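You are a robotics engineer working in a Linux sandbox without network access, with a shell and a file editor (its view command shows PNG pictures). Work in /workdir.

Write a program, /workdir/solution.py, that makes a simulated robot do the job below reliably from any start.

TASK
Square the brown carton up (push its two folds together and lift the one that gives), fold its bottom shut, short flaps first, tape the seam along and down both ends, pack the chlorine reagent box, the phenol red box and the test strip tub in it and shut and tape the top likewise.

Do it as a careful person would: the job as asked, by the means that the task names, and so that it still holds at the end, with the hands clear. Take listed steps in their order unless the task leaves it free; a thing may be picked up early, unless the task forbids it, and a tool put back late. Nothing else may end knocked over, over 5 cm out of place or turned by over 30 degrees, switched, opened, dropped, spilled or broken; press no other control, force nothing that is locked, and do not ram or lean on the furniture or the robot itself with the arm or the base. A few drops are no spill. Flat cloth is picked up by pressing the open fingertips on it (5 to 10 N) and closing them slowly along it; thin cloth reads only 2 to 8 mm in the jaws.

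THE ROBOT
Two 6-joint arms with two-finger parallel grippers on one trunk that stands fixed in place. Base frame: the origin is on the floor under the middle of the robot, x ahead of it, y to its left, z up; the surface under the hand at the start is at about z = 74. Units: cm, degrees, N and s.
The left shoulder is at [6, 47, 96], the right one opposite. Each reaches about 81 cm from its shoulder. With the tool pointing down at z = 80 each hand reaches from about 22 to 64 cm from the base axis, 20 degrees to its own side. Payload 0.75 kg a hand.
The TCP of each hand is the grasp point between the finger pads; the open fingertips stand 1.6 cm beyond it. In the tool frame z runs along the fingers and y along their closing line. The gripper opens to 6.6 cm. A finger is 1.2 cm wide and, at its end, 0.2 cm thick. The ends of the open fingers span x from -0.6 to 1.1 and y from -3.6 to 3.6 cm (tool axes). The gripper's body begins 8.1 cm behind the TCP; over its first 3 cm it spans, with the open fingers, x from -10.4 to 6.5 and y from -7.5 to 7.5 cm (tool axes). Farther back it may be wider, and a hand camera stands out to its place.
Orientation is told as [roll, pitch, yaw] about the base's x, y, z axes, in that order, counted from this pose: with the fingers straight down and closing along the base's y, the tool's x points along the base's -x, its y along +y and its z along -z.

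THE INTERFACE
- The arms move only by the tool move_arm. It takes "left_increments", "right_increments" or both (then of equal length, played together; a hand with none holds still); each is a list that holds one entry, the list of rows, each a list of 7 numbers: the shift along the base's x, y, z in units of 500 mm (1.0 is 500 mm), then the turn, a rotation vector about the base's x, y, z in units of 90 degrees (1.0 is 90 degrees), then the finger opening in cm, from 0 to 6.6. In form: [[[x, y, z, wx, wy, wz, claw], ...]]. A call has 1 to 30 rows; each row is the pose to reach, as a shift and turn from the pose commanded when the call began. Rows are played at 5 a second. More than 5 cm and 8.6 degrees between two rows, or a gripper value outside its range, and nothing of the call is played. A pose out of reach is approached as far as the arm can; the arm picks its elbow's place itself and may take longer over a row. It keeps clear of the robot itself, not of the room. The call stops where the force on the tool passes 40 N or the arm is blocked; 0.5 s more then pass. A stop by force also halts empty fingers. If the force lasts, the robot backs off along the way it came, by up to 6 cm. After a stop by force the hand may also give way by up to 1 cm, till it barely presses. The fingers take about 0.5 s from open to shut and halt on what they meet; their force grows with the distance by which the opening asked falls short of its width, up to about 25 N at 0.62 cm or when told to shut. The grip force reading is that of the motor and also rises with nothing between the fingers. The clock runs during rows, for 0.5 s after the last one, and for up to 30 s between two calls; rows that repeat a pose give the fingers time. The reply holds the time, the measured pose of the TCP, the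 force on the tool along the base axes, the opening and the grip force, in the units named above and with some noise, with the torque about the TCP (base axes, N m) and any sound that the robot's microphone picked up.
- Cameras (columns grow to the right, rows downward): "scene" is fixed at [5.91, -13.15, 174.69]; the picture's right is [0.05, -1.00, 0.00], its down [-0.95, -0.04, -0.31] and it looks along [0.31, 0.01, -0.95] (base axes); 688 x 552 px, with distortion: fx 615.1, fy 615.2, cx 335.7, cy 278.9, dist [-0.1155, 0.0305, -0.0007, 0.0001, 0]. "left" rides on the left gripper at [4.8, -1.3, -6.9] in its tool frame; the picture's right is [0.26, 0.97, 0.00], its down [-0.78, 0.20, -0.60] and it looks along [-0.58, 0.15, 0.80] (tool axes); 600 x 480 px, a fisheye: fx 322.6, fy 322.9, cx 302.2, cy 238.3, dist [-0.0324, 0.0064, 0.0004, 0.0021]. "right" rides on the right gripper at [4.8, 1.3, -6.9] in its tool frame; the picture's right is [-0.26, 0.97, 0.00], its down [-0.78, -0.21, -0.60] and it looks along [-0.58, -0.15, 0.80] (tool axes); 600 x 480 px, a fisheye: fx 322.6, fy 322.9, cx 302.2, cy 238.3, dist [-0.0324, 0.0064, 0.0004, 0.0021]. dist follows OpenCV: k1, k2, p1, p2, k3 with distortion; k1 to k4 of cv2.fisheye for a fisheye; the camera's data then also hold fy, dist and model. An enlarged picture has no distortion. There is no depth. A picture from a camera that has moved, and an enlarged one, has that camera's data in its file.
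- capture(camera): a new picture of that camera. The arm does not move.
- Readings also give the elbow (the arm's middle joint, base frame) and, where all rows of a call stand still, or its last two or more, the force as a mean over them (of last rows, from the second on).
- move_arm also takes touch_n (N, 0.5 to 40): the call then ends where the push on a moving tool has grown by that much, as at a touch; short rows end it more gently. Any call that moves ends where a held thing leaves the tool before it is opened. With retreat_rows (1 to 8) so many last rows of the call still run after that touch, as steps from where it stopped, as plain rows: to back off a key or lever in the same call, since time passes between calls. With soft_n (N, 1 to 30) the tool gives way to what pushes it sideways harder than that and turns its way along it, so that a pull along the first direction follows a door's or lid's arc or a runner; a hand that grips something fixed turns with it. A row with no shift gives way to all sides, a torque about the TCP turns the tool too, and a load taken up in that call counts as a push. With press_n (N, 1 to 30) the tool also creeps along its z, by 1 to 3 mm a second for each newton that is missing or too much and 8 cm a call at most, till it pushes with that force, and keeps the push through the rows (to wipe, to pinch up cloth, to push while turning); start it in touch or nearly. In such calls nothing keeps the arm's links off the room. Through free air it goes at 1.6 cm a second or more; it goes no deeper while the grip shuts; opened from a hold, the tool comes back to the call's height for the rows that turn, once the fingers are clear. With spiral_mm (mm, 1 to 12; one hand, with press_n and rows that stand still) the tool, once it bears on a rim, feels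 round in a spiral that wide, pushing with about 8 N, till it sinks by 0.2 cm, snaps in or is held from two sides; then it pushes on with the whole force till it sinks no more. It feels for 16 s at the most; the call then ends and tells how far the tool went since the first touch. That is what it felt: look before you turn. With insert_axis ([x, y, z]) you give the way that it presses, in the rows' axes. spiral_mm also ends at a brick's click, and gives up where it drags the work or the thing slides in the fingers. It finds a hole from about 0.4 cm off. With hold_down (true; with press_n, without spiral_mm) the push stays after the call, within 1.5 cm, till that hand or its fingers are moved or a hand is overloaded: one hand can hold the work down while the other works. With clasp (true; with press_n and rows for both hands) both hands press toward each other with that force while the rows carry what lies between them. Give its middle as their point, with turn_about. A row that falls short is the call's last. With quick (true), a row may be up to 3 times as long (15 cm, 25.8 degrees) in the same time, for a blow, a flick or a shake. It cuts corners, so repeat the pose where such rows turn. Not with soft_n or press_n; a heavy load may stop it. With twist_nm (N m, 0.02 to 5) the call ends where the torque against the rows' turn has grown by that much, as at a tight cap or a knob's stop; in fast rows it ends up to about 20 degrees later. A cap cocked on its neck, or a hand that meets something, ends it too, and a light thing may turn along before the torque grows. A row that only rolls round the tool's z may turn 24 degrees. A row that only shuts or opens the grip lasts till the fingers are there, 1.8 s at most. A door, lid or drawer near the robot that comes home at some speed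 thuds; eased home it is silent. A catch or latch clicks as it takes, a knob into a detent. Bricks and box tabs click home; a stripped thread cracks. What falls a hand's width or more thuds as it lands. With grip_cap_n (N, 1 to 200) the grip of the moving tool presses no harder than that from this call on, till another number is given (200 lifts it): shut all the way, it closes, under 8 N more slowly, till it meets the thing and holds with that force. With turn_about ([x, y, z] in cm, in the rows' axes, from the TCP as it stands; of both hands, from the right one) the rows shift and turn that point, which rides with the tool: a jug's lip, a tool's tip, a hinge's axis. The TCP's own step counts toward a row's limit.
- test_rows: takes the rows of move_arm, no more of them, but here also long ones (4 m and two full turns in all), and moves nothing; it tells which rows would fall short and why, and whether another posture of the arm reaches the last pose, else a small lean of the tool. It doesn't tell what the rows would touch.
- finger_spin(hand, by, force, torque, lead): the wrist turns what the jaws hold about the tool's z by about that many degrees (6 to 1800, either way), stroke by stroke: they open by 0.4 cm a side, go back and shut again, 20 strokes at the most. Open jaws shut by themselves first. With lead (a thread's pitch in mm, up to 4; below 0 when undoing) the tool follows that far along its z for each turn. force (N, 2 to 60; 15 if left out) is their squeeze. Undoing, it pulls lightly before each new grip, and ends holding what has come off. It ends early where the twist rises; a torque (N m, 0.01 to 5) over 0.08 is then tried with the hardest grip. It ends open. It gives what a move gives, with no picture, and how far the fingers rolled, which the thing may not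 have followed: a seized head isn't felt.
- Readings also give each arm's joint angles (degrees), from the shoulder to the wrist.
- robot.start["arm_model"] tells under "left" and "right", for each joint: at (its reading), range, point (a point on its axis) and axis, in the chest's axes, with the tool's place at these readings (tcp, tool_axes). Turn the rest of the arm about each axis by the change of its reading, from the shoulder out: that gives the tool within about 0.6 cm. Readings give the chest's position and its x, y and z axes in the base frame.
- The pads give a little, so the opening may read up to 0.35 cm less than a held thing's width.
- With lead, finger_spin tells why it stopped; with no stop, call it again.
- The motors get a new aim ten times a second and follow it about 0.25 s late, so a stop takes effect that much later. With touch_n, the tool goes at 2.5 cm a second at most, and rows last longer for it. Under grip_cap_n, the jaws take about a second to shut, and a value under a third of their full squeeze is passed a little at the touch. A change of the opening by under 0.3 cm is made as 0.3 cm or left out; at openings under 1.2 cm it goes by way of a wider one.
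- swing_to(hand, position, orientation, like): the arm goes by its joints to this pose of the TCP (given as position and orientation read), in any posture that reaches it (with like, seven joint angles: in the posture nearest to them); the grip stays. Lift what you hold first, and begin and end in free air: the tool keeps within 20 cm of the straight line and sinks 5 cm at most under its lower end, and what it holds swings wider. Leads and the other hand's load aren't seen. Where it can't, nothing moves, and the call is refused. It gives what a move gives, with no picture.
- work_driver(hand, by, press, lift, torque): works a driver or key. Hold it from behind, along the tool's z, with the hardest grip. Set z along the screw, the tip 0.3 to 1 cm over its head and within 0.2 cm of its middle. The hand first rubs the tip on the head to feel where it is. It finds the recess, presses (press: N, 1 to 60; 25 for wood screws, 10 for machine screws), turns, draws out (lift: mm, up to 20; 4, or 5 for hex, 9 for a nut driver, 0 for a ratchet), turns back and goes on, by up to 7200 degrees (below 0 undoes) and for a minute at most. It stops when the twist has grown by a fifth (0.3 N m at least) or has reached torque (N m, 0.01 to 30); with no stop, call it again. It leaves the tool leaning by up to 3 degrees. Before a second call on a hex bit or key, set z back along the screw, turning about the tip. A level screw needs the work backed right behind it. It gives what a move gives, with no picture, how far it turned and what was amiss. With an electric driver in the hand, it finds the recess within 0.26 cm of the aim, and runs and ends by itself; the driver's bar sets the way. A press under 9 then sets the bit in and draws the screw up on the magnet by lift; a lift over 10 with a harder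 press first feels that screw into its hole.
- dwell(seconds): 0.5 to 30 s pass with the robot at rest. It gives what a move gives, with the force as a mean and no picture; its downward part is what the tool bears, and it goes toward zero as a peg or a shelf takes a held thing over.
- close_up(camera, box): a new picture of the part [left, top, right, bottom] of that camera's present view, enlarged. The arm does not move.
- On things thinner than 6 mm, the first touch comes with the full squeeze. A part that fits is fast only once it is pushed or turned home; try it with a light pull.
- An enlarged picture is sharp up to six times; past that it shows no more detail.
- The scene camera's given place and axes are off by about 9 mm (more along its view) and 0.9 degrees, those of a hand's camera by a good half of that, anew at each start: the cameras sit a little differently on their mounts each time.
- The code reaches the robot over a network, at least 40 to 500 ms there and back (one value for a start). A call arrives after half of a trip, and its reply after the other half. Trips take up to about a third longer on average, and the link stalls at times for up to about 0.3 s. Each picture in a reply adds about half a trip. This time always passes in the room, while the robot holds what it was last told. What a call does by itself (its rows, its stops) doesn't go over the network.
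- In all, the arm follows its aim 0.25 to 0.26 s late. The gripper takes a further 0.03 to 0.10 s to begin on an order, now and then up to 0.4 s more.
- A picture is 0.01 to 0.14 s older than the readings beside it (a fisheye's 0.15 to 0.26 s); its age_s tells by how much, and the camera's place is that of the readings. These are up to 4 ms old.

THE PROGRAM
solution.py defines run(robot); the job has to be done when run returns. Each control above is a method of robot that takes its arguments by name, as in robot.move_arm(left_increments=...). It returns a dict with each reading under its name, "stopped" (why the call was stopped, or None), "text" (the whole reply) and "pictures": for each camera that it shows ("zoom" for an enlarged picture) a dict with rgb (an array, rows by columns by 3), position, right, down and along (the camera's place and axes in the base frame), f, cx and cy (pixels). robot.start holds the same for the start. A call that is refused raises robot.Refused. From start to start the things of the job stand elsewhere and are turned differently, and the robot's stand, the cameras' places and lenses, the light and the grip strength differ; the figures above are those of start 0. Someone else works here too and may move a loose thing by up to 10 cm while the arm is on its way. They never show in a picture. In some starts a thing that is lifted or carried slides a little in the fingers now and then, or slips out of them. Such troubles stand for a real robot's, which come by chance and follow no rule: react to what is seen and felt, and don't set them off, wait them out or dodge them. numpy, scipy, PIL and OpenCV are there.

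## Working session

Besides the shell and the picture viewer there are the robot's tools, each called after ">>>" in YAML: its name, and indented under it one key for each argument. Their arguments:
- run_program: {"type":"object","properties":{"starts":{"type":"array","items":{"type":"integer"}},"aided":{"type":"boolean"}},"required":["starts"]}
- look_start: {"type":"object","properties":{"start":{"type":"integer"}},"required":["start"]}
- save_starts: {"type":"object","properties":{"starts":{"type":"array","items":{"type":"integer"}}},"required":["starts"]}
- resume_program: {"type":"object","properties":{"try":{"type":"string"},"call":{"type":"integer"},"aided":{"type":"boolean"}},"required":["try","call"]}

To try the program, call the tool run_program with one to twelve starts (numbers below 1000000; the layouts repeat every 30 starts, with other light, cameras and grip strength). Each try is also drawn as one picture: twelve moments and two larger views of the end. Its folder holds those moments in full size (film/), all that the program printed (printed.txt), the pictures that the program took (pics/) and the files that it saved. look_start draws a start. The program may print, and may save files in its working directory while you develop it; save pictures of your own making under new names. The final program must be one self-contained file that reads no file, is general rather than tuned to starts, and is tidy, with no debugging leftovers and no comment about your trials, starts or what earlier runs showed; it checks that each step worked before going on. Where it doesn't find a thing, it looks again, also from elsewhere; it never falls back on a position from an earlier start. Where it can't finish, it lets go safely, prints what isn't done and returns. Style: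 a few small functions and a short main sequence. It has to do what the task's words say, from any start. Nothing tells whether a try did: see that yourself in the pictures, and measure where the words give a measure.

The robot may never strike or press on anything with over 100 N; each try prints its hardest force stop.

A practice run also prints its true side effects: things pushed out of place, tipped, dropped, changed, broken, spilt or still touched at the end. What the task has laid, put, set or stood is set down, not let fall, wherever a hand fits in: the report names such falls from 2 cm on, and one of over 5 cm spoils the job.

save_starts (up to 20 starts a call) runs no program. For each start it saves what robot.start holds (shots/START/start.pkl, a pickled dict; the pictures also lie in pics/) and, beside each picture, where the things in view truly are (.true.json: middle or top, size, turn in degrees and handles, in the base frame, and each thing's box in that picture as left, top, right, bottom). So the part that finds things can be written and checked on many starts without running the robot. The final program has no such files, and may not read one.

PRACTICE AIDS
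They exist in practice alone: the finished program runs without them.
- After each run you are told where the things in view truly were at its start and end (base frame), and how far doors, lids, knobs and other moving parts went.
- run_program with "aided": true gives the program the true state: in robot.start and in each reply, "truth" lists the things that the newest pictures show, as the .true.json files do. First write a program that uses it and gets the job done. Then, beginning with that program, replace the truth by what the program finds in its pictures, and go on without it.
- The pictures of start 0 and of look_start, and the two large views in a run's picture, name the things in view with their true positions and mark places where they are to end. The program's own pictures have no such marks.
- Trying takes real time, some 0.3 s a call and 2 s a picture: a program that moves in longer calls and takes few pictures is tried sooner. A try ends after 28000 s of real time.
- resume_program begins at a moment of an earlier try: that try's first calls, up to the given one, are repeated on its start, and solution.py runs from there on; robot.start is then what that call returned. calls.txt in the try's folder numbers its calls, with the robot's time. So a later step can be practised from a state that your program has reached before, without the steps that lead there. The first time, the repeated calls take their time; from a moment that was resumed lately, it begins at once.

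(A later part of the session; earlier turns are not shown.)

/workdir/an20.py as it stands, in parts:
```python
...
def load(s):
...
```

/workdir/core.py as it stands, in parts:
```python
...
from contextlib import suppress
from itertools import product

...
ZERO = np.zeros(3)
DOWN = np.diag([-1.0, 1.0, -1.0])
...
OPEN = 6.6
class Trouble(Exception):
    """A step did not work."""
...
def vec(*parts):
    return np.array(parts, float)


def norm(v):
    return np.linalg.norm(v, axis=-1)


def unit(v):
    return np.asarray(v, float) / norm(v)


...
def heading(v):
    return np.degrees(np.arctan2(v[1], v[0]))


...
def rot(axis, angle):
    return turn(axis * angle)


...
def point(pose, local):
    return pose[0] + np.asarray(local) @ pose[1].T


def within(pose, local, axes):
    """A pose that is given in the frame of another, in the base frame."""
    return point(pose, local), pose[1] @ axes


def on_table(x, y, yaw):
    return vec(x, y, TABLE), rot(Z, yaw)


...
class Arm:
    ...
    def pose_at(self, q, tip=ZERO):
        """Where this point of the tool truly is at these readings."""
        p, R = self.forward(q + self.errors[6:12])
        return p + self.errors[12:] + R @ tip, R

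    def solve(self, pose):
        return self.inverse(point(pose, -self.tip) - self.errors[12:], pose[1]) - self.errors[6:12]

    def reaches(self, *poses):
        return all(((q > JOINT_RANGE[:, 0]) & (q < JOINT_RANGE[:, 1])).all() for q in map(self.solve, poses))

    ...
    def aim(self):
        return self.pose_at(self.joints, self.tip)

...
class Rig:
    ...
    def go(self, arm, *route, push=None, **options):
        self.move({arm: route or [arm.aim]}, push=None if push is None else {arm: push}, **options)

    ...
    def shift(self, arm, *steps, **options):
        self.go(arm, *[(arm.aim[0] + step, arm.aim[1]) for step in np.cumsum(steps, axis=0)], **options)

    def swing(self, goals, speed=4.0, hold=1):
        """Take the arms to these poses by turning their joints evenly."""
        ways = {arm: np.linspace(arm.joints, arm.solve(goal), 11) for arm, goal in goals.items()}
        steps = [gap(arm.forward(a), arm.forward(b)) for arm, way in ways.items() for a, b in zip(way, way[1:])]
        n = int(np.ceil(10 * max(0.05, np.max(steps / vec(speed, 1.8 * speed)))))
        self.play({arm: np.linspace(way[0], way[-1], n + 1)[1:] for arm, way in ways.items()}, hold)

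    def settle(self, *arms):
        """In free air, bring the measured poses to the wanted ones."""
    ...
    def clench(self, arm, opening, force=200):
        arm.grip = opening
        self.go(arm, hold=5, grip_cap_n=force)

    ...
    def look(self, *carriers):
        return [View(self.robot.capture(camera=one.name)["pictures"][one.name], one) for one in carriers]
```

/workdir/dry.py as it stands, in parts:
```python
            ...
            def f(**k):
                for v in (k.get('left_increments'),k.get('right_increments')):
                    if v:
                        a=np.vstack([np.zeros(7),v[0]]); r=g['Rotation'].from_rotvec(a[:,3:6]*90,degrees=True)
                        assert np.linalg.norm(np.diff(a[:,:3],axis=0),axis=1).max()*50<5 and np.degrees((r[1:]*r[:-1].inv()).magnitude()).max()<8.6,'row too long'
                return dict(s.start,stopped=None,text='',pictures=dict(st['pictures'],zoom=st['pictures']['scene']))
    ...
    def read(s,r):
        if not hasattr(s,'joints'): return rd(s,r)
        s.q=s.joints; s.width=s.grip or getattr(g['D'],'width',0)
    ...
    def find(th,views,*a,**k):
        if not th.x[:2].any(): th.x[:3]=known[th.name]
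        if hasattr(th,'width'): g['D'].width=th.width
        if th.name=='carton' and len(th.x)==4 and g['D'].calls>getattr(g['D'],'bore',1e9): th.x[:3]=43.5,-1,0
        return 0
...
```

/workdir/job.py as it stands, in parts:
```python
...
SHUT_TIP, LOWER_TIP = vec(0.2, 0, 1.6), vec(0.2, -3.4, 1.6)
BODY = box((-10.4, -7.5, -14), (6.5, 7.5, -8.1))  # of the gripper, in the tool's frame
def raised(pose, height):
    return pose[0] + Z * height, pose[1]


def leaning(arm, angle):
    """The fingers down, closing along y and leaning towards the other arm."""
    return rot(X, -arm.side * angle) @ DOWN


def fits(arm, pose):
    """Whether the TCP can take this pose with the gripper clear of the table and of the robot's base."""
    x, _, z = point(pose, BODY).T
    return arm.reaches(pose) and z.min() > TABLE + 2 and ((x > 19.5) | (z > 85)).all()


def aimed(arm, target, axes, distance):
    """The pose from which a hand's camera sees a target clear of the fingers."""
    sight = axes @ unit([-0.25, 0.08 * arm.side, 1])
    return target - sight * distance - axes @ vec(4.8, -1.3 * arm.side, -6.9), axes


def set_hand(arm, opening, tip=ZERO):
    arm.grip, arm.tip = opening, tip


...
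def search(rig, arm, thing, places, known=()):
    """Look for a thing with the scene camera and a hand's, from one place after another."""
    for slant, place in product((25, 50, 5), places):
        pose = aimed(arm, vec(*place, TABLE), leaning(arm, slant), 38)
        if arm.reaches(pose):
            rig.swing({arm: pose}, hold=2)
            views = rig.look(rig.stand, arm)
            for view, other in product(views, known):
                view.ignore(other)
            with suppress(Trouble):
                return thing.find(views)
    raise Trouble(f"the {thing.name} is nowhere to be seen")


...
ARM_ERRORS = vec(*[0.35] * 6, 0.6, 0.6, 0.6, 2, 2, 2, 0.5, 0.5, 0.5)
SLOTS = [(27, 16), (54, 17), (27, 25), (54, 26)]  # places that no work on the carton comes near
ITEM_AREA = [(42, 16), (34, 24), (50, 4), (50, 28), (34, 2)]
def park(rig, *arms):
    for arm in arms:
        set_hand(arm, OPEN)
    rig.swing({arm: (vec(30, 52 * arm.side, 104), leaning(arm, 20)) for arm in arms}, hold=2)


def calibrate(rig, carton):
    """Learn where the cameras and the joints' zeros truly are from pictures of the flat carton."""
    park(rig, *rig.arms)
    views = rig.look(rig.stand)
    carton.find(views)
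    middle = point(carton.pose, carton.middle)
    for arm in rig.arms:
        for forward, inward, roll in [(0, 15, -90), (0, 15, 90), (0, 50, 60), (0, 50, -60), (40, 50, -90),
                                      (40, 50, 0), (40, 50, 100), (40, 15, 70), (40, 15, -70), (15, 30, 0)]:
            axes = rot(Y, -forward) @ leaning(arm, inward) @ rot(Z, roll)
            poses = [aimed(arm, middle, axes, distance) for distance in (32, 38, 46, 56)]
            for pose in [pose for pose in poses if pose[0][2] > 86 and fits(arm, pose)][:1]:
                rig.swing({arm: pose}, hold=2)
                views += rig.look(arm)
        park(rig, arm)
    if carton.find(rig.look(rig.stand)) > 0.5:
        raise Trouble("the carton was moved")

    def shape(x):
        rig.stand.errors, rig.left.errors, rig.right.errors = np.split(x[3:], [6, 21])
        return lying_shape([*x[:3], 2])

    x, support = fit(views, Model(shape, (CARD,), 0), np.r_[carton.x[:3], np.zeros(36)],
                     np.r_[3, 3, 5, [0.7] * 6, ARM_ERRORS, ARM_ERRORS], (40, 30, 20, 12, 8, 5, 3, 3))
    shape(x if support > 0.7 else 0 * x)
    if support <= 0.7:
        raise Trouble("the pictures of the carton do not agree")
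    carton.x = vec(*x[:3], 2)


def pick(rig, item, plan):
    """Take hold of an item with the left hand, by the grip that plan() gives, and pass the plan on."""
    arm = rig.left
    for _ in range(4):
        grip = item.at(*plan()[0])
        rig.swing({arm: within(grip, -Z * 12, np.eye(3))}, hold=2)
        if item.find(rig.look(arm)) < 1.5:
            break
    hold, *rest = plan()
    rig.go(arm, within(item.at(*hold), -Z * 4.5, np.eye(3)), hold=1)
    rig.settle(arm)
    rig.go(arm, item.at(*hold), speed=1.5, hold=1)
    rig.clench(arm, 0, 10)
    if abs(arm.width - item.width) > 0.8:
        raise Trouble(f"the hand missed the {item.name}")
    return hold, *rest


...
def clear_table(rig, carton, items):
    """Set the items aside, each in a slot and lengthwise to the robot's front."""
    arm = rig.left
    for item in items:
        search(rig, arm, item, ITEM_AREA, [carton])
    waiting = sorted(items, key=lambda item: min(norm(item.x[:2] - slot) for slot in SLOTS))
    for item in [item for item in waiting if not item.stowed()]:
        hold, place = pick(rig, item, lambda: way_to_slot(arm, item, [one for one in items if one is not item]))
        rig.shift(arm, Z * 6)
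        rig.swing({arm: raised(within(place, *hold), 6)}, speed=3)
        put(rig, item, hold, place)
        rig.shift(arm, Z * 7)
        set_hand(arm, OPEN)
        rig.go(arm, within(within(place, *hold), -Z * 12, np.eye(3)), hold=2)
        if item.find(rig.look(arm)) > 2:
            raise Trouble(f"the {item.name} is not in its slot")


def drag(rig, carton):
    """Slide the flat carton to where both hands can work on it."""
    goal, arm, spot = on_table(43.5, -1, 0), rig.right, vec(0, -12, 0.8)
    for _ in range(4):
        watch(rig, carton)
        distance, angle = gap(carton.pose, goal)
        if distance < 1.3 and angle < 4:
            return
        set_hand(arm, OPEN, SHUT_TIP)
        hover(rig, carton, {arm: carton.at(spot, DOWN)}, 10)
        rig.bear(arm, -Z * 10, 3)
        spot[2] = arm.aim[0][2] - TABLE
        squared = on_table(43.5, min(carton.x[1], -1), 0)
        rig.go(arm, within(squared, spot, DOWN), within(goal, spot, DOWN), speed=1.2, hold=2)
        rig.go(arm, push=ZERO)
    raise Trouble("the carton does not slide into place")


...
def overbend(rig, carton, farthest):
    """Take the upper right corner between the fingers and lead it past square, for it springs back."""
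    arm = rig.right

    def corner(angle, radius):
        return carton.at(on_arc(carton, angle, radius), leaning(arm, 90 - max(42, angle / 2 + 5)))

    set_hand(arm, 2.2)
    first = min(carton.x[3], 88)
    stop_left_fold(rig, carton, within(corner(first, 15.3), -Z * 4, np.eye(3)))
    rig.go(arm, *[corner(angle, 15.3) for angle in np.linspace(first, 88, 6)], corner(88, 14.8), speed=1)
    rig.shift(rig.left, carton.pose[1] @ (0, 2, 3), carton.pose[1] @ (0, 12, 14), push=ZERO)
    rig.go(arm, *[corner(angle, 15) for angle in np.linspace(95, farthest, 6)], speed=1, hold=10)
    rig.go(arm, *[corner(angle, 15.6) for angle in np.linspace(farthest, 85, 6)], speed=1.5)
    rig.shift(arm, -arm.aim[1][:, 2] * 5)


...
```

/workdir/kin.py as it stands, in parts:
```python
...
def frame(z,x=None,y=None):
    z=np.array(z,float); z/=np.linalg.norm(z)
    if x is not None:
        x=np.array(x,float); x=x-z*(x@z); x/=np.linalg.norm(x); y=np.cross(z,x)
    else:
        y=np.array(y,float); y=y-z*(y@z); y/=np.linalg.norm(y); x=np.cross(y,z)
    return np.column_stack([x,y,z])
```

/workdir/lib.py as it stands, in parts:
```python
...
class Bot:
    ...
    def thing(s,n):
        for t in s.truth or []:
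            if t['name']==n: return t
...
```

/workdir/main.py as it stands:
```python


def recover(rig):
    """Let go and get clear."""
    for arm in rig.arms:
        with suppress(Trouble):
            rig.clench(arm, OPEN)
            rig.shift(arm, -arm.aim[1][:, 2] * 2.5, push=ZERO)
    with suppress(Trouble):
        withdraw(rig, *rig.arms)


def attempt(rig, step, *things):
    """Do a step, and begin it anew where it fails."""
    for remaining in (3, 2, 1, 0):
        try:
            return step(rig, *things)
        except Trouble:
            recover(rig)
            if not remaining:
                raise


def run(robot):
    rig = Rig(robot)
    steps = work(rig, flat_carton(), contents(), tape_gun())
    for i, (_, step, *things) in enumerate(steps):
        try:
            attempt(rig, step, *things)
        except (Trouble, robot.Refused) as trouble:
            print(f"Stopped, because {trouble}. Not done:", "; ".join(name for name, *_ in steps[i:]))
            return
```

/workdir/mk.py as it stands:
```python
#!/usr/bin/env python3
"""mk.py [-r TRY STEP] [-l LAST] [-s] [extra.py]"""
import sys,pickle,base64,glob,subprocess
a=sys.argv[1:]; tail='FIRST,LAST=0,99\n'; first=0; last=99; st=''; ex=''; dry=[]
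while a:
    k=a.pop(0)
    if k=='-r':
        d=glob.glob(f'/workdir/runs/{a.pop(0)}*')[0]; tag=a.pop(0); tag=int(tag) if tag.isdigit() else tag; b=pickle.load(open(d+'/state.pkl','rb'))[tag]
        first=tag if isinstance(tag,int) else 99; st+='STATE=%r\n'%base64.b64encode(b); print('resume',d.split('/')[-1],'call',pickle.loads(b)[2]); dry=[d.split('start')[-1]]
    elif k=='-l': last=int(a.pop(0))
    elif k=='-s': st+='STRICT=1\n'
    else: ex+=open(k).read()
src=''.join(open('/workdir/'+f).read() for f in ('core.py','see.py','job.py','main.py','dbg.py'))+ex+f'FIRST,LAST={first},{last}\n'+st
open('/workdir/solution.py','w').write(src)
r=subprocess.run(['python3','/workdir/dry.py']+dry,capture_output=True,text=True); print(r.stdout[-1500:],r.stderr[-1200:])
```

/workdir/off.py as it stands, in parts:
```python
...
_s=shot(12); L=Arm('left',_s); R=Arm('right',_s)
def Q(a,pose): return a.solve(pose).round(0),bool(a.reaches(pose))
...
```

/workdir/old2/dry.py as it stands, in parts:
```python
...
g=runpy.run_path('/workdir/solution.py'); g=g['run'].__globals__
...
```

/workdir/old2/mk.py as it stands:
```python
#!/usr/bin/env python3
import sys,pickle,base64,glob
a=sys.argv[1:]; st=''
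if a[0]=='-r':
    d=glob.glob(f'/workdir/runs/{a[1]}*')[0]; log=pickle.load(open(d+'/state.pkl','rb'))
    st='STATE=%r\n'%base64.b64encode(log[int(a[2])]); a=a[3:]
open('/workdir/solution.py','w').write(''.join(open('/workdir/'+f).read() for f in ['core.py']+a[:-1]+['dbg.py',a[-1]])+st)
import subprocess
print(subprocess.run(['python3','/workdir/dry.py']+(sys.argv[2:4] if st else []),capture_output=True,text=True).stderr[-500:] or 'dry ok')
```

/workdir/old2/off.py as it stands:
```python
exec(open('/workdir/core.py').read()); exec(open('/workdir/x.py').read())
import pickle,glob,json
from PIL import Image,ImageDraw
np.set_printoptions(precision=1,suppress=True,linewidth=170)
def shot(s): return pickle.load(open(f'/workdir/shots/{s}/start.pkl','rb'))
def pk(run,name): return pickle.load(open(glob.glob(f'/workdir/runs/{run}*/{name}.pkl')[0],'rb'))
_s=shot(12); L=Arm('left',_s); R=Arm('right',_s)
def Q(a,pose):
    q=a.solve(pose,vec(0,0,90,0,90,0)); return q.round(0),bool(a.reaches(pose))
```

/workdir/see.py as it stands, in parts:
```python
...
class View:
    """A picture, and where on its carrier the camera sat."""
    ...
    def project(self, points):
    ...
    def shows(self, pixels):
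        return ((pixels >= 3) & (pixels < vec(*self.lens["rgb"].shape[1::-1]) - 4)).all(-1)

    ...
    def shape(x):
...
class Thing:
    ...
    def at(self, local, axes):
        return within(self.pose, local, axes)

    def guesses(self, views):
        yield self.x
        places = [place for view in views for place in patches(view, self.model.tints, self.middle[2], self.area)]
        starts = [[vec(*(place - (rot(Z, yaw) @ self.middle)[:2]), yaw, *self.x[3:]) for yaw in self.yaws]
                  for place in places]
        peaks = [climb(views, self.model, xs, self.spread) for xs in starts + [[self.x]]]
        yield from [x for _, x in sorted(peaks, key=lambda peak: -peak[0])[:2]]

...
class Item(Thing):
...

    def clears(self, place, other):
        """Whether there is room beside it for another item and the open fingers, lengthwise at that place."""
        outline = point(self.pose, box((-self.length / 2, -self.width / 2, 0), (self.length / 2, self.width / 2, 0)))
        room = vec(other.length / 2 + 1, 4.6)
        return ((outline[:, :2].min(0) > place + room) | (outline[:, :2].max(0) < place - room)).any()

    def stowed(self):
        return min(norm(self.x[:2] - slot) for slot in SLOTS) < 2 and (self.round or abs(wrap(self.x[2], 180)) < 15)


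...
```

```bash
cd /workdir && python3 - <<'E'
s=open('job.py').read()
s=s.replace("((x > 19.5) | (z > 85)).all()","((x > 19.5) | (z > 84.2)).all()")
s=s.replace("SLOTS = [(27, 16), (54, 17), (27, 25), (54, 26)]","SLOTS = [vec(x, y) for y in (16, 26, 18, 24, 21) for x in (27, 54)]")
s=s.replace('''def leaning(arm''','''def backed(pose, distance):
    return point(pose, -Z * distance), pose[1]


def leaning(arm''')
a=s.index('def pick(rig'); b=s.index('def drag(rig')
s=s[:a]+'''def pick(rig, item, hold):
    """Take an item in the left hand; hold is the TCP's pose in the item's frame."""
    arm = rig.left
    set_hand(arm, OPEN)
    rig.swing({arm: backed(item.at(*hold), 12)}, hold=2)
    if item.find(rig.look(arm)) > 2:
        raise Trouble(f"the {item.name} was moved")
    rig.go(arm, backed(item.at(*hold), 5), hold=1)
    rig.settle(arm)
    rig.go(arm, item.at(*hold), speed=1.5, hold=1)
    rig.clench(arm, 0, 10)
    check_held(arm, item)


def check_held(arm, item):
    if abs(arm.width - item.width) > 0.8:
        raise Trouble(f"the {item.name} is not in the hand")


def put(rig, item, hold, place):
    """Lower the item in the left hand onto its place and let go."""
    arm, pose = rig.left, within(place, *hold)
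    rig.go(arm, raised(pose, 2), hold=1)
    rig.settle(arm)
    check_held(arm, item)
    rig.go(arm, pose, speed=1, hold=1)
    rig.clench(arm, min(OPEN, item.width + 1.6))
    item.x = vec(*place[0][:2], heading(place[1][:, 0]))


def ways_aside(arm, items):
    """Which item can be taken to a free slot by which grip, the most upright grips first."""
    for tilt, item, flip, slot, yaw in product(range(0, 56, 5), items, (0, 180), SLOTS, (0, 180)):
        if item.stowed() or not all(other.clears(slot, item) for other in items if other is not item):
            continue
        outward = unit((item.pose[0] - arm.shoulder) * (1, 1, 0))
        if item.round:
            item.x[2], yaw = heading(outward), heading(slot - arm.shoulder[:2])
        lean = rot(np.cross(outward, Z) @ item.pose[1], tilt)
        hold, place = (Z * (item.height - 0.4), lean @ rot(Z, flip) @ DOWN), on_table(*slot, yaw)
        ends = item.at(*hold), within(place, *hold)
        if abs(arm.solve(ends[1])[5]) < 120 and all(
                fits(arm, pose) and arm.reaches(raised(pose, 7), backed(pose, 12)) for pose in ends):
            yield item, hold, place


def clear_table(rig, carton, items):
    """Set the items aside, each in a slot and lengthwise to the robot's front."""
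    arm = rig.left
    for item in items:
        search(rig, arm, item, ITEM_AREA, [carton])
    while not all(item.stowed() for item in items):
        item, hold, place = next(ways_aside(arm, items), [None] * 3)
        if item is None:
            raise Trouble("there is no way to move the items aside")
        pick(rig, item, hold)
        rig.shift(arm, Z * 6)
        rig.go(arm, raised(within(place, *hold), 6))
        put(rig, item, hold, place)
        set_hand(arm, OPEN)
        rig.go(arm, backed(arm.aim, 12), hold=2)
        if item.find(rig.look(arm)) > 2:
            raise Trouble(f"the {item.name} is not in its slot")


'''+s[b:]
s=s.replace("within(corner(first, 15.3), -Z * 4, np.eye(3))","backed(corner(first, 15.3), 4)").replace("rig.shift(arm, -arm.aim[1][:, 2] * 5)","rig.go(arm, backed(arm.aim, 5))")
s=s.replace("rig.go(arm, raised(within(place, *hold), 6))","rig.swing({arm: raised(within(place, *hold), 6)}, speed=3)")
open('job.py','w').write(s)
s=open('main.py').read()
s=s.replace("rig.shift(arm, -arm.aim[1][:, 2] * 2.5, push=ZERO)","rig.go(arm, backed(arm.aim, 2.5), push=ZERO)")
open('main.py','w').write(s)
E
cat > dry_extra.py <<'E'
_pl=g['_play']
def pl(rig,tracks,*a,**k):
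    import traceback
    who=[f.name for f in traceback.extract_stack()]
    if 'swing' in who:
      for arm,rows in tracks.items():
        for q in rows:
            pose=arm.pose_at(q); P=np.vstack([g['point'](pose,g['BODY']),g['point'](pose,[[0,3.4,1.6],[0,-3.4,1.6]])]); x,y,z=P.T
            lim=79.5 if 'calibrate' in who else 79.2
            if z.min()<lim or ((x<19)&(z<84.2)).any() or ((x>61)&(y<10)&(z<75+(x-59)*1.3)).any():
                print('CLEAR',arm.name,who[-5:-2],pose[0].round(1),z.min().round(1),x.min().round(1),x.max().round(1)); break
    return _pl(rig,tracks,*a,**k)
g['_play']=pl
E
python3 mk.py && python3 dry.py $(seq 0 29) 2>&1 | grep -v "dry \['\[[0-9]*\] == end" | tail -70
```

```text
12
 dry
 ['[96] == end t=0']
 CLEAR left ['attempt', 'calibrate', 'swing'] [22.2 24.9 85.8] 82.5 6.8 25.8
 CLEAR left ['attempt', 'calibrate', 'swing'] [15.6  5.8 88.2] 83.8 5.3 26.3
 CLEAR right ['attempt', 'calibrate', 'swing'] [ 30.  -35.4  86.9] 81.3 16.7 37.3
 CLEAR right ['attempt', 'calibrate', 'swing'] [ 25.8 -39.9  88.5] 83.9 9.6 28.5
 CLEAR right ['attempt', 'calibrate', 'swing'] [ 17.  -25.   86.7] 83.0 8.3 31.5
 
 ['[103] == end t=0']
 CLEAR left ['attempt', 'calibrate', 'swing'] [16.4  3.5 91.1] 84.0 -1.1 21.7
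 CLEAR right ['attempt', 'calibrate', 'swing'] [  9.2 -59.7  91.2] 84.1 -8.3 14.6
20
 dry
 ['[106] == end t=0']
 CLEAR left ['attempt', 'calibrate', 'swing'] [29.7  2.8 89.4] 84.0 12.8 33.2
 CLEAR right ['attempt', 'calibrate', 'swing'] [ 23.7 -54.6  90. ] 84.1 7.6 30.8
21
 dry
 ['[101] == end t=0']
 CLEAR right ['attempt', 'calibrate', 'swing'] [ 29.9 -49.3  86.5] 80.7 13.9 35.8
 CLEAR right ['attempt', 'calibrate', 'swing'] [ 26.  -50.6  87.1] 83.4 9.8 29.4
 CLEAR right ['attempt', 'calibrate', 'swing'] [ 21.3 -37.3  86.5] 83.5 11.6 34.1
22
 dry
 ['[104] == end t=0']
 CLEAR left ['attempt', 'calibrate', 'swing'] [28.4 -5.8 89.5] 83.7 13.0 32.1
 CLEAR left ['attempt', 'calibrate', 'swing'] [24.  -6.5 89.3] 82.2 9.5 30.9
 CLEAR right ['attempt', 'calibrate', 'swing'] [ 15.2 -60.9  91.3] 84.2 -2.3 20.6
23
 dry
 ['[105] == end t=0']
 CLEAR left ['attempt', 'calibrate', 'swing'] [26.  -2.3 88.3] 84.2 13.8 32.7
 CLEAR left ['attempt', 'calibrate', 'swing'] [24.9  0.2 87.8] 83.3 10.6 32.7
 CLEAR right ['attempt', 'calibrate', 'swing'] [ 31.  -47.5  86.4] 82.5 16.5 34.6
 CLEAR right ['attempt', 'calibrate', 'swing'] [ 28.5 -47.4  86.4] 82.7 11.9 32.6
 CLEAR right ['attempt', 'calibrate', 'swing'] [ 25.2 -43.7  87.9] 83.4 11.6 33.1
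24
 dry
 ['[105] == end t=0']
 CLEAR left ['attempt', 'calibrate', 'swing'] [23.  19.8 86.6] 83.7 7.9 26.6
 CLEAR right ['attempt', 'calibrate', 'swing'] [ 30.8 -43.5  86.8] 81.5 17.4 38.1
 CLEAR right ['attempt', 'calibrate', 'swing'] [ 25.5 -45.5  87.3] 83.5 9.3 28.8
 CLEAR right ['attempt', 'calibrate', 'swing'] [ 19.7 -32.7  86.4] 82.9 10.3 33.0
25
 dry
 ['[97] == end t=0']
 CLEAR left ['attempt', 'calibrate', 'swing'] [22.4  5.5 83.3] 81.8 14.4 31.1
 CLEAR left ['attempt', 'calibrate', 'swing'] [30.9 17.4 86.3] 82.5 14.2 34.4
 CLEAR left ['attempt', 'calibrate', 'swing'] [28.2 -0.4 88.4] 84.0 16.1 35.1
 CLEAR right ['attempt', 'calibrate', 'swing'] [ 33.2 -43.4  86.4] 82.7 16.5 37.3
26
 dry
 ['[105] == end t=0']
 CLEAR left ['attempt', 'calibrate', 'swing'] [30.7  0.9 85.1] 81.6 15.8 34.4
 CLEAR right ['attempt', 'calibrate', 'swing'] [ 31.7 -55.4  86.4] 82.7 15.0 35.8
27
 dry
 ['[22] == 1 set the items aside t=0']
 CLEAR right ['attempt', 'calibrate', 'swing'] [ 31.4 -56.3  86.4] 82.7 16.0 35.6
 CLEAR right ['attempt', 'calibrate', 'swing'] [ 29.1 -56.3  86.4] 82.6 12.4 33.2
 CLEAR right ['attempt', 'calibrate', 'swing'] [ 26.4 -52.1  88.1] 83.8 13.5 33.7
 [45] TROUBLE there is no way to move the items aside ['clear_table']
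28
 dry
 ['[105] == end t=0']
 CLEAR left ['attempt', 'calibrate', 'swing'] [22.9 19.8 86. ] 82.7 7.5 26.5
 CLEAR left ['attempt', 'calibrate', 'swing'] [12.5  3.1 90.8] 84.1 3.7 26.7
 CLEAR right ['attempt', 'calibrate', 'swing'] [ 31.  -41.5  86.8] 81.4 17.5 38.2
 CLEAR right ['attempt', 'calibrate', 'swing'] [ 25.6 -43.6  87.4] 83.5 9.5 28.9
 CLEAR right ['attempt', 'calibrate', 'swing'] [ 19.7 -30.8  86.5] 82.8 10.3 33.0
29
 dry
 ['[105] == end t=0']
 CLEAR left ['attempt', 'calibrate', 'swing'] [25.2 19.3 86.6] 83.3 9.7 28.8
 CLEAR left ['attempt', 'calibrate', 'swing'] [16.1  3.7 90.4] 84.1 6.2 29.5
 CLEAR right ['attempt', 'calibrate', 'swing'] [ 30.8 -42.3  86.4] 82.4 16.3 34.4
 CLEAR right ['attempt', 'calibrate', 'swing'] [ 27.5 -43.6  87.4] 83.6 11.4 30.8
 CLEAR right ['attempt', 'calibrate', 'swing'] [ 20.4 -31.2  85.7] 83.1 11.5 34.5
```

```bash
cd /workdir && cat > an23.py <<'E'
exec(open('off.py').read()); exec(open('job.py').read())
lay=json.load(open('v/layouts.json'))
cands=list(product((-20,0,20,35),(0,30,60),(-110,-55,0,55,110)))
def info(arm,c,C):
    f,i,r=c; axes=rot(Y,-f)@leaning(arm,i)@rot(Z,r*arm.side); mid=point(C,(0,-7.5,1))
    for d in (30,38,46,56):
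        pose=aimed(arm,mid,axes,d)
        if pose[0][2]>89 and pose[0][0]>26 and arm.reaches(pose): break
    else: return None
    v=VV[arm.name]; v.q=arm.solve(pose); arm.errors=np.zeros(15)
    P=np.array([[w,u,0.5] for w in(-12.6,12.6) for u in np.linspace(-26,11,8)]+[[w,u,0.5] for u in(-26,11) for w in np.linspace(-12,12,5)]); T=np.array([[0,1,0]]*16+[[1,0,0]]*10)
    W=point(C,P); px=v.project(W); t=v.project(point(C,P+T*.1))-px; n=t[:,::-1]*(1,-1)/norm(t)[:,None]
    ok=v.shows(px)&~v.hidden[np.clip(px[:,1],0,479).astype(int),np.clip(px[:,0],0,599).astype(int)]&(norm(px-(300,240))<330)
    J=[]
    for k in range(15):
        arm.errors=np.eye(15)[k]*.01; J.append(((v.project(W)-px)*n).sum(1)[ok]/.01)
    arm.errors=np.zeros(15); J=np.array(J).T
    N=np.eye(len(J))*1.0+J[:,6:12]@np.diag([.08,.08,.08,.15,.15,.15])**2@J[:,6:12].T
    return J.T@np.linalg.solve(N,J)
VV={a.name:View(_s['pictures'][a.name],a) for a in (L,R)}
def G(arm):
    out=[]
    for p,ax in [((43,12*arm.side,75),leaning(arm,45)),((43,10*arm.side,84),leaning(arm,88)@rot(Z,-90*arm.side)),((39,8*arm.side,93),DOWN),((40,4*arm.side,93),leaning(arm,45))]:
        q=arm.solve((vec(*p),ax)); p0=arm.pose_at(q,SHUT_TIP)[0]; J=[]
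        for k in range(15):
            arm.errors=np.eye(15)[k]*.01; J.append((arm.pose_at(q,SHUT_TIP)[0]-p0)/.01)
        arm.errors=np.zeros(15); out.append(np.array(J).T)
    return np.vstack(out)
S=[0,3,5,9,12,17,20,26,28]
I={(s,a.name):[info(a,c,on_table(*lay[str(s)]['carton'])) for c in cands] for s in S for a in (L,R)}
GG={a.name:G(a) for a in (L,R)}; P0=np.diag(1/ARM_ERRORS**2)
def cost(sel,each=False):
    r=[np.trace(GG[k[1]]@np.linalg.solve(P0+sum(v[i] for i in sel if v[i] is not None),GG[k[1]].T))/4 for k,v in I.items()]
    return np.sqrt(r) if each else np.sqrt(np.mean(r))
sel=[]
for n in range(12):
    b=min(range(len(cands)),key=lambda i:cost(sel+[i]) if i not in sel else 9); sel.append(b)
    print(cands[b],round(cost(sel),3),sum(v[b] is not None for v in I.values()),cost(sel,1).max().round(2))
E
python3 an23.py
```

```text
(-20, 60, -55) 0.705 18 0.8
(20, 30, 110) 0.475 17 0.77
(0, 60, 55) 0.363 18 0.64
(0, 0, 55) 0.299 9 0.35
(20, 30, -55) 0.271 13 0.33
(-20, 60, 110) 0.253 14 0.3
(35, 60, -110) 0.236 16 0.3
(-20, 60, -110) 0.22 16 0.28
(35, 30, 110) 0.21 12 0.28
(0, 0, -110) 0.2 9 0.28
(-20, 30, 55) 0.191 13 0.25
(20, 60, -110) 0.185 18 0.23
```

```bash
cd /workdir && python3 - <<'E'
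s=open('job.py').read()
a=s.index("        for forward, inward, roll in [("); b=s.index("                rig.swing({arm: pose}, hold=2)\n                views += ")
s=s[:a]+'''        for forward, inward, roll in SIGHTS:
            axes = rot(Y, -forward) @ leaning(arm, inward) @ rot(Z, roll * arm.side)
            poses = [aimed(arm, middle, axes, distance) for distance in (30, 38, 46, 56)]
            for pose in [pose for pose in poses if pose[0][0] > 26 and pose[0][2] > 89 and arm.reaches(pose)][:1]:
'''+s[b:]
s=s.replace("SLOTS = [","""SIGHTS = [(0, 0, -110), (-20, 60, -110), (20, 60, -110), (35, 60, -110), (20, 30, -55), (-20, 60, -55),
          (0, 60, 55), (-20, 30, 55), (0, 0, 55), (-20, 60, 110), (20, 30, 110), (35, 30, 110)]
SLOTS = [""",1)
open('job.py','w').write(s)
E
python3 mk.py >/dev/null && python3 dry.py $(seq 0 29) 2>&1 | grep -v "dry \['\[[0-9]*\] == end" | tr -s '\n' | head -50
python3 - <<'E'
exec(open('/workdir/off.py').read()); exec(open('/workdir/job.py').read())
for tilt in range(30,65,5):
    o=unit(vec(55,-50,0)); pose=(vec(61,-3,78.1),rot(np.cross(o,Z),tilt)@rot(Z,heading(o))@DOWN)
    print(tilt,Q(L,pose),fits(L,pose),L.reaches(raised(pose,7)),point(pose,BODY)[:,2].min())
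E
```

```text
16
 dry
 ['[24] == 1 set the items aside t=0']
 [48] TROUBLE there is no way to move the items aside ['clear_table']
17
 dry
 ['[23] == 1 set the items aside t=0']
 [47] TROUBLE there is no way to move the items aside ['clear_table']
20
 dry
 ['[102] == end t=0']
 CLEAR left ['attempt', 'calibrate', 'swing'] [26.2  7.8 91.5] 83.6 13.9 32.8
 CLEAR right ['attempt', 'calibrate', 'swing'] [ 26.2 -40.4  91.5] 83.6 13.9 32.8
 CLEAR right ['attempt', 'calibrate', 'swing'] [ 25.6 -39.4  90.5] 84.0 14.4 33.1
27
 dry
 ['[25] == 1 set the items aside t=0']
 [48] TROUBLE there is no way to move the items aside ['clear_table']
30 (array([42., 79., 11., -0., 59.,  0.]), False) False False 81.86480577065394
35 (array([42., 80., 11., -0., 54., -0.]), False) False False 81.00688472245903
40 (array([42., 81., 11., -0., 48., -0.]), False) False False 80.12684052630121
45 (array([42., 77., 22., -0., 36.,  0.]), False) False False 79.23137084989847
50 (array([42., 72., 35., -0., 23.,  0.]), False) False True 78.3272907581876
55 (array([42., 70., 43., -0., 13.,  0.]), False) False True 77.42148084656502
60 (array([42., 69., 47.,  0.,  4., -0.]), False) False False 76.52083487540115
```

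```bash
cd /workdir && python3 - <<'E'
s=open('see.py').read()
a=s.index('    def clears(self'); b=s.index('    def stowed')
s=s[:a]+s[b:]
s=s.replace('''    def guesses(self, views):''','''    def clears(self, place, room):
        """Whether it keeps out of the rectangle that reaches so far to either side of a place."""
        outline = self.model.shape(self.x)[..., :2].reshape(-1, 2)
        return ((outline.min(0) > place + room) | (outline.max(0) < place - room)).any()

    def guesses(self, views):''')
open('see.py','w').write(s)
s=open('job.py').read()
a=s.index('def pick(rig'); b=s.index('def drag(rig')
s=s[:a]+'''def pick(rig, arm, item, hold):
    """Take an item in the hand; hold is the TCP's pose in the item's frame."""
    set_hand(arm, OPEN)
    rig.swing({arm: backed(item.at(*hold), 12)}, hold=2)
    if item.find(rig.look(arm)) > 2:
        raise Trouble(f"the {item.name} was moved")
    rig.go(arm, backed(item.at(*hold), 5), hold=1)
    rig.settle(arm)
    rig.go(arm, item.at(*hold), speed=1.5, hold=1)
    rig.clench(arm, 0, 10)
    check_held(arm, item)


def check_held(arm, item):
    if abs(arm.width - item.width) > 0.8:
        raise Trouble(f"the {item.name} is not in the hand")


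def put(rig, arm, item, hold, place):
    """Lower the item in the hand onto its place and let go."""
    pose = within(place, *hold)
    rig.go(arm, raised(pose, 2), hold=1)
    rig.settle(arm)
    check_held(arm, item)
    rig.go(arm, pose, speed=1, hold=1)
    rig.clench(arm, min(OPEN, item.width + 1.6))
    item.x = vec(*place[0][:2], heading(place[1][:, 0]))


def ways_to_move(arm, item, spots, things):
    """The grips, most upright first, that take an item to one of the free spots, and its pose there."""
    outward, room = unit((item.pose[0] - arm.shoulder) * (1, 1, 0)), vec(item.length / 2 + 1, 4.6)
    free = [spot for spot in spots if all(thing.clears(spot, room) for thing in things if thing is not item)]
    if item.round:
        item.x[2] = heading(outward)
    yaws = arm.side * vec(-30, -60, -90) if item.round else (0, 180)
    for tilt, flip, spot, yaw in product(range(0, 56, 5), (0, 180), free, yaws):
        lean = rot(np.cross(outward, Z) @ item.pose[1], tilt)
        hold, place = (Z * (item.height - 0.4), lean @ rot(Z, flip) @ DOWN), on_table(*spot, yaw)
        ends = item.at(*hold), within(place, *hold)
        if abs(arm.solve(ends[1])[5]) < 120 and all(
                fits(arm, pose) and arm.reaches(raised(pose, 6), backed(pose, 12)) for pose in ends):
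            yield arm, item, hold, place


def clear_table(rig, carton, items):
    """Set the items aside, each in a slot and lengthwise. What the left hand cannot reach, the right one passes."""
    for item in items:
        search(rig, rig.left, item, ITEM_AREA, [carton])
    for _ in range(7):
        loose, things = [item for item in items if not item.stowed()], [carton, *items]
        if not loose:
            return
        ways = chain(*[ways_to_move(rig.left, item, SLOTS, things) for item in loose],
                     *[ways_to_move(rig.right, item, item.x[:2] + vec((-8, 8), (-3, 9), (-11, 3)), things)
                       for item in loose])
        for arm, item, hold, place in islice(ways, 1):
            park(rig, rig.left if arm is rig.right else rig.right)
            pick(rig, arm, item, hold)
            rig.shift(arm, Z * 6)
            rig.swing({arm: raised(within(place, *hold), 6)}, speed=3)
            put(rig, arm, item, hold, place)
            set_hand(arm, OPEN)
            rig.go(arm, backed(arm.aim, 12), hold=2)
            item.find(rig.look(arm))
    raise Trouble("the items cannot be set aside")


'''+s[b:]
open('job.py','w').write(s)
s=open('core.py').read()
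s=s.replace("from itertools import product","from itertools import chain, islice, product")
open('core.py','w').write(s)
E
python3 mk.py >/dev/null && python3 dry.py $(seq 0 29) 2>&1 | grep -v "dry \['\[[0-9]*\] == end" | tr -s '\n' | head -50
```

```text
20
 dry
 ['[105] == end t=0']
 CLEAR left ['attempt', 'calibrate', 'swing'] [26.2  7.8 91.5] 83.6 13.9 32.8
 CLEAR right ['attempt', 'calibrate', 'swing'] [ 26.2 -40.4  91.5] 83.6 13.9 32.8
 CLEAR right ['attempt', 'calibrate', 'swing'] [ 25.6 -39.4  90.5] 84.0 14.4 33.1
```

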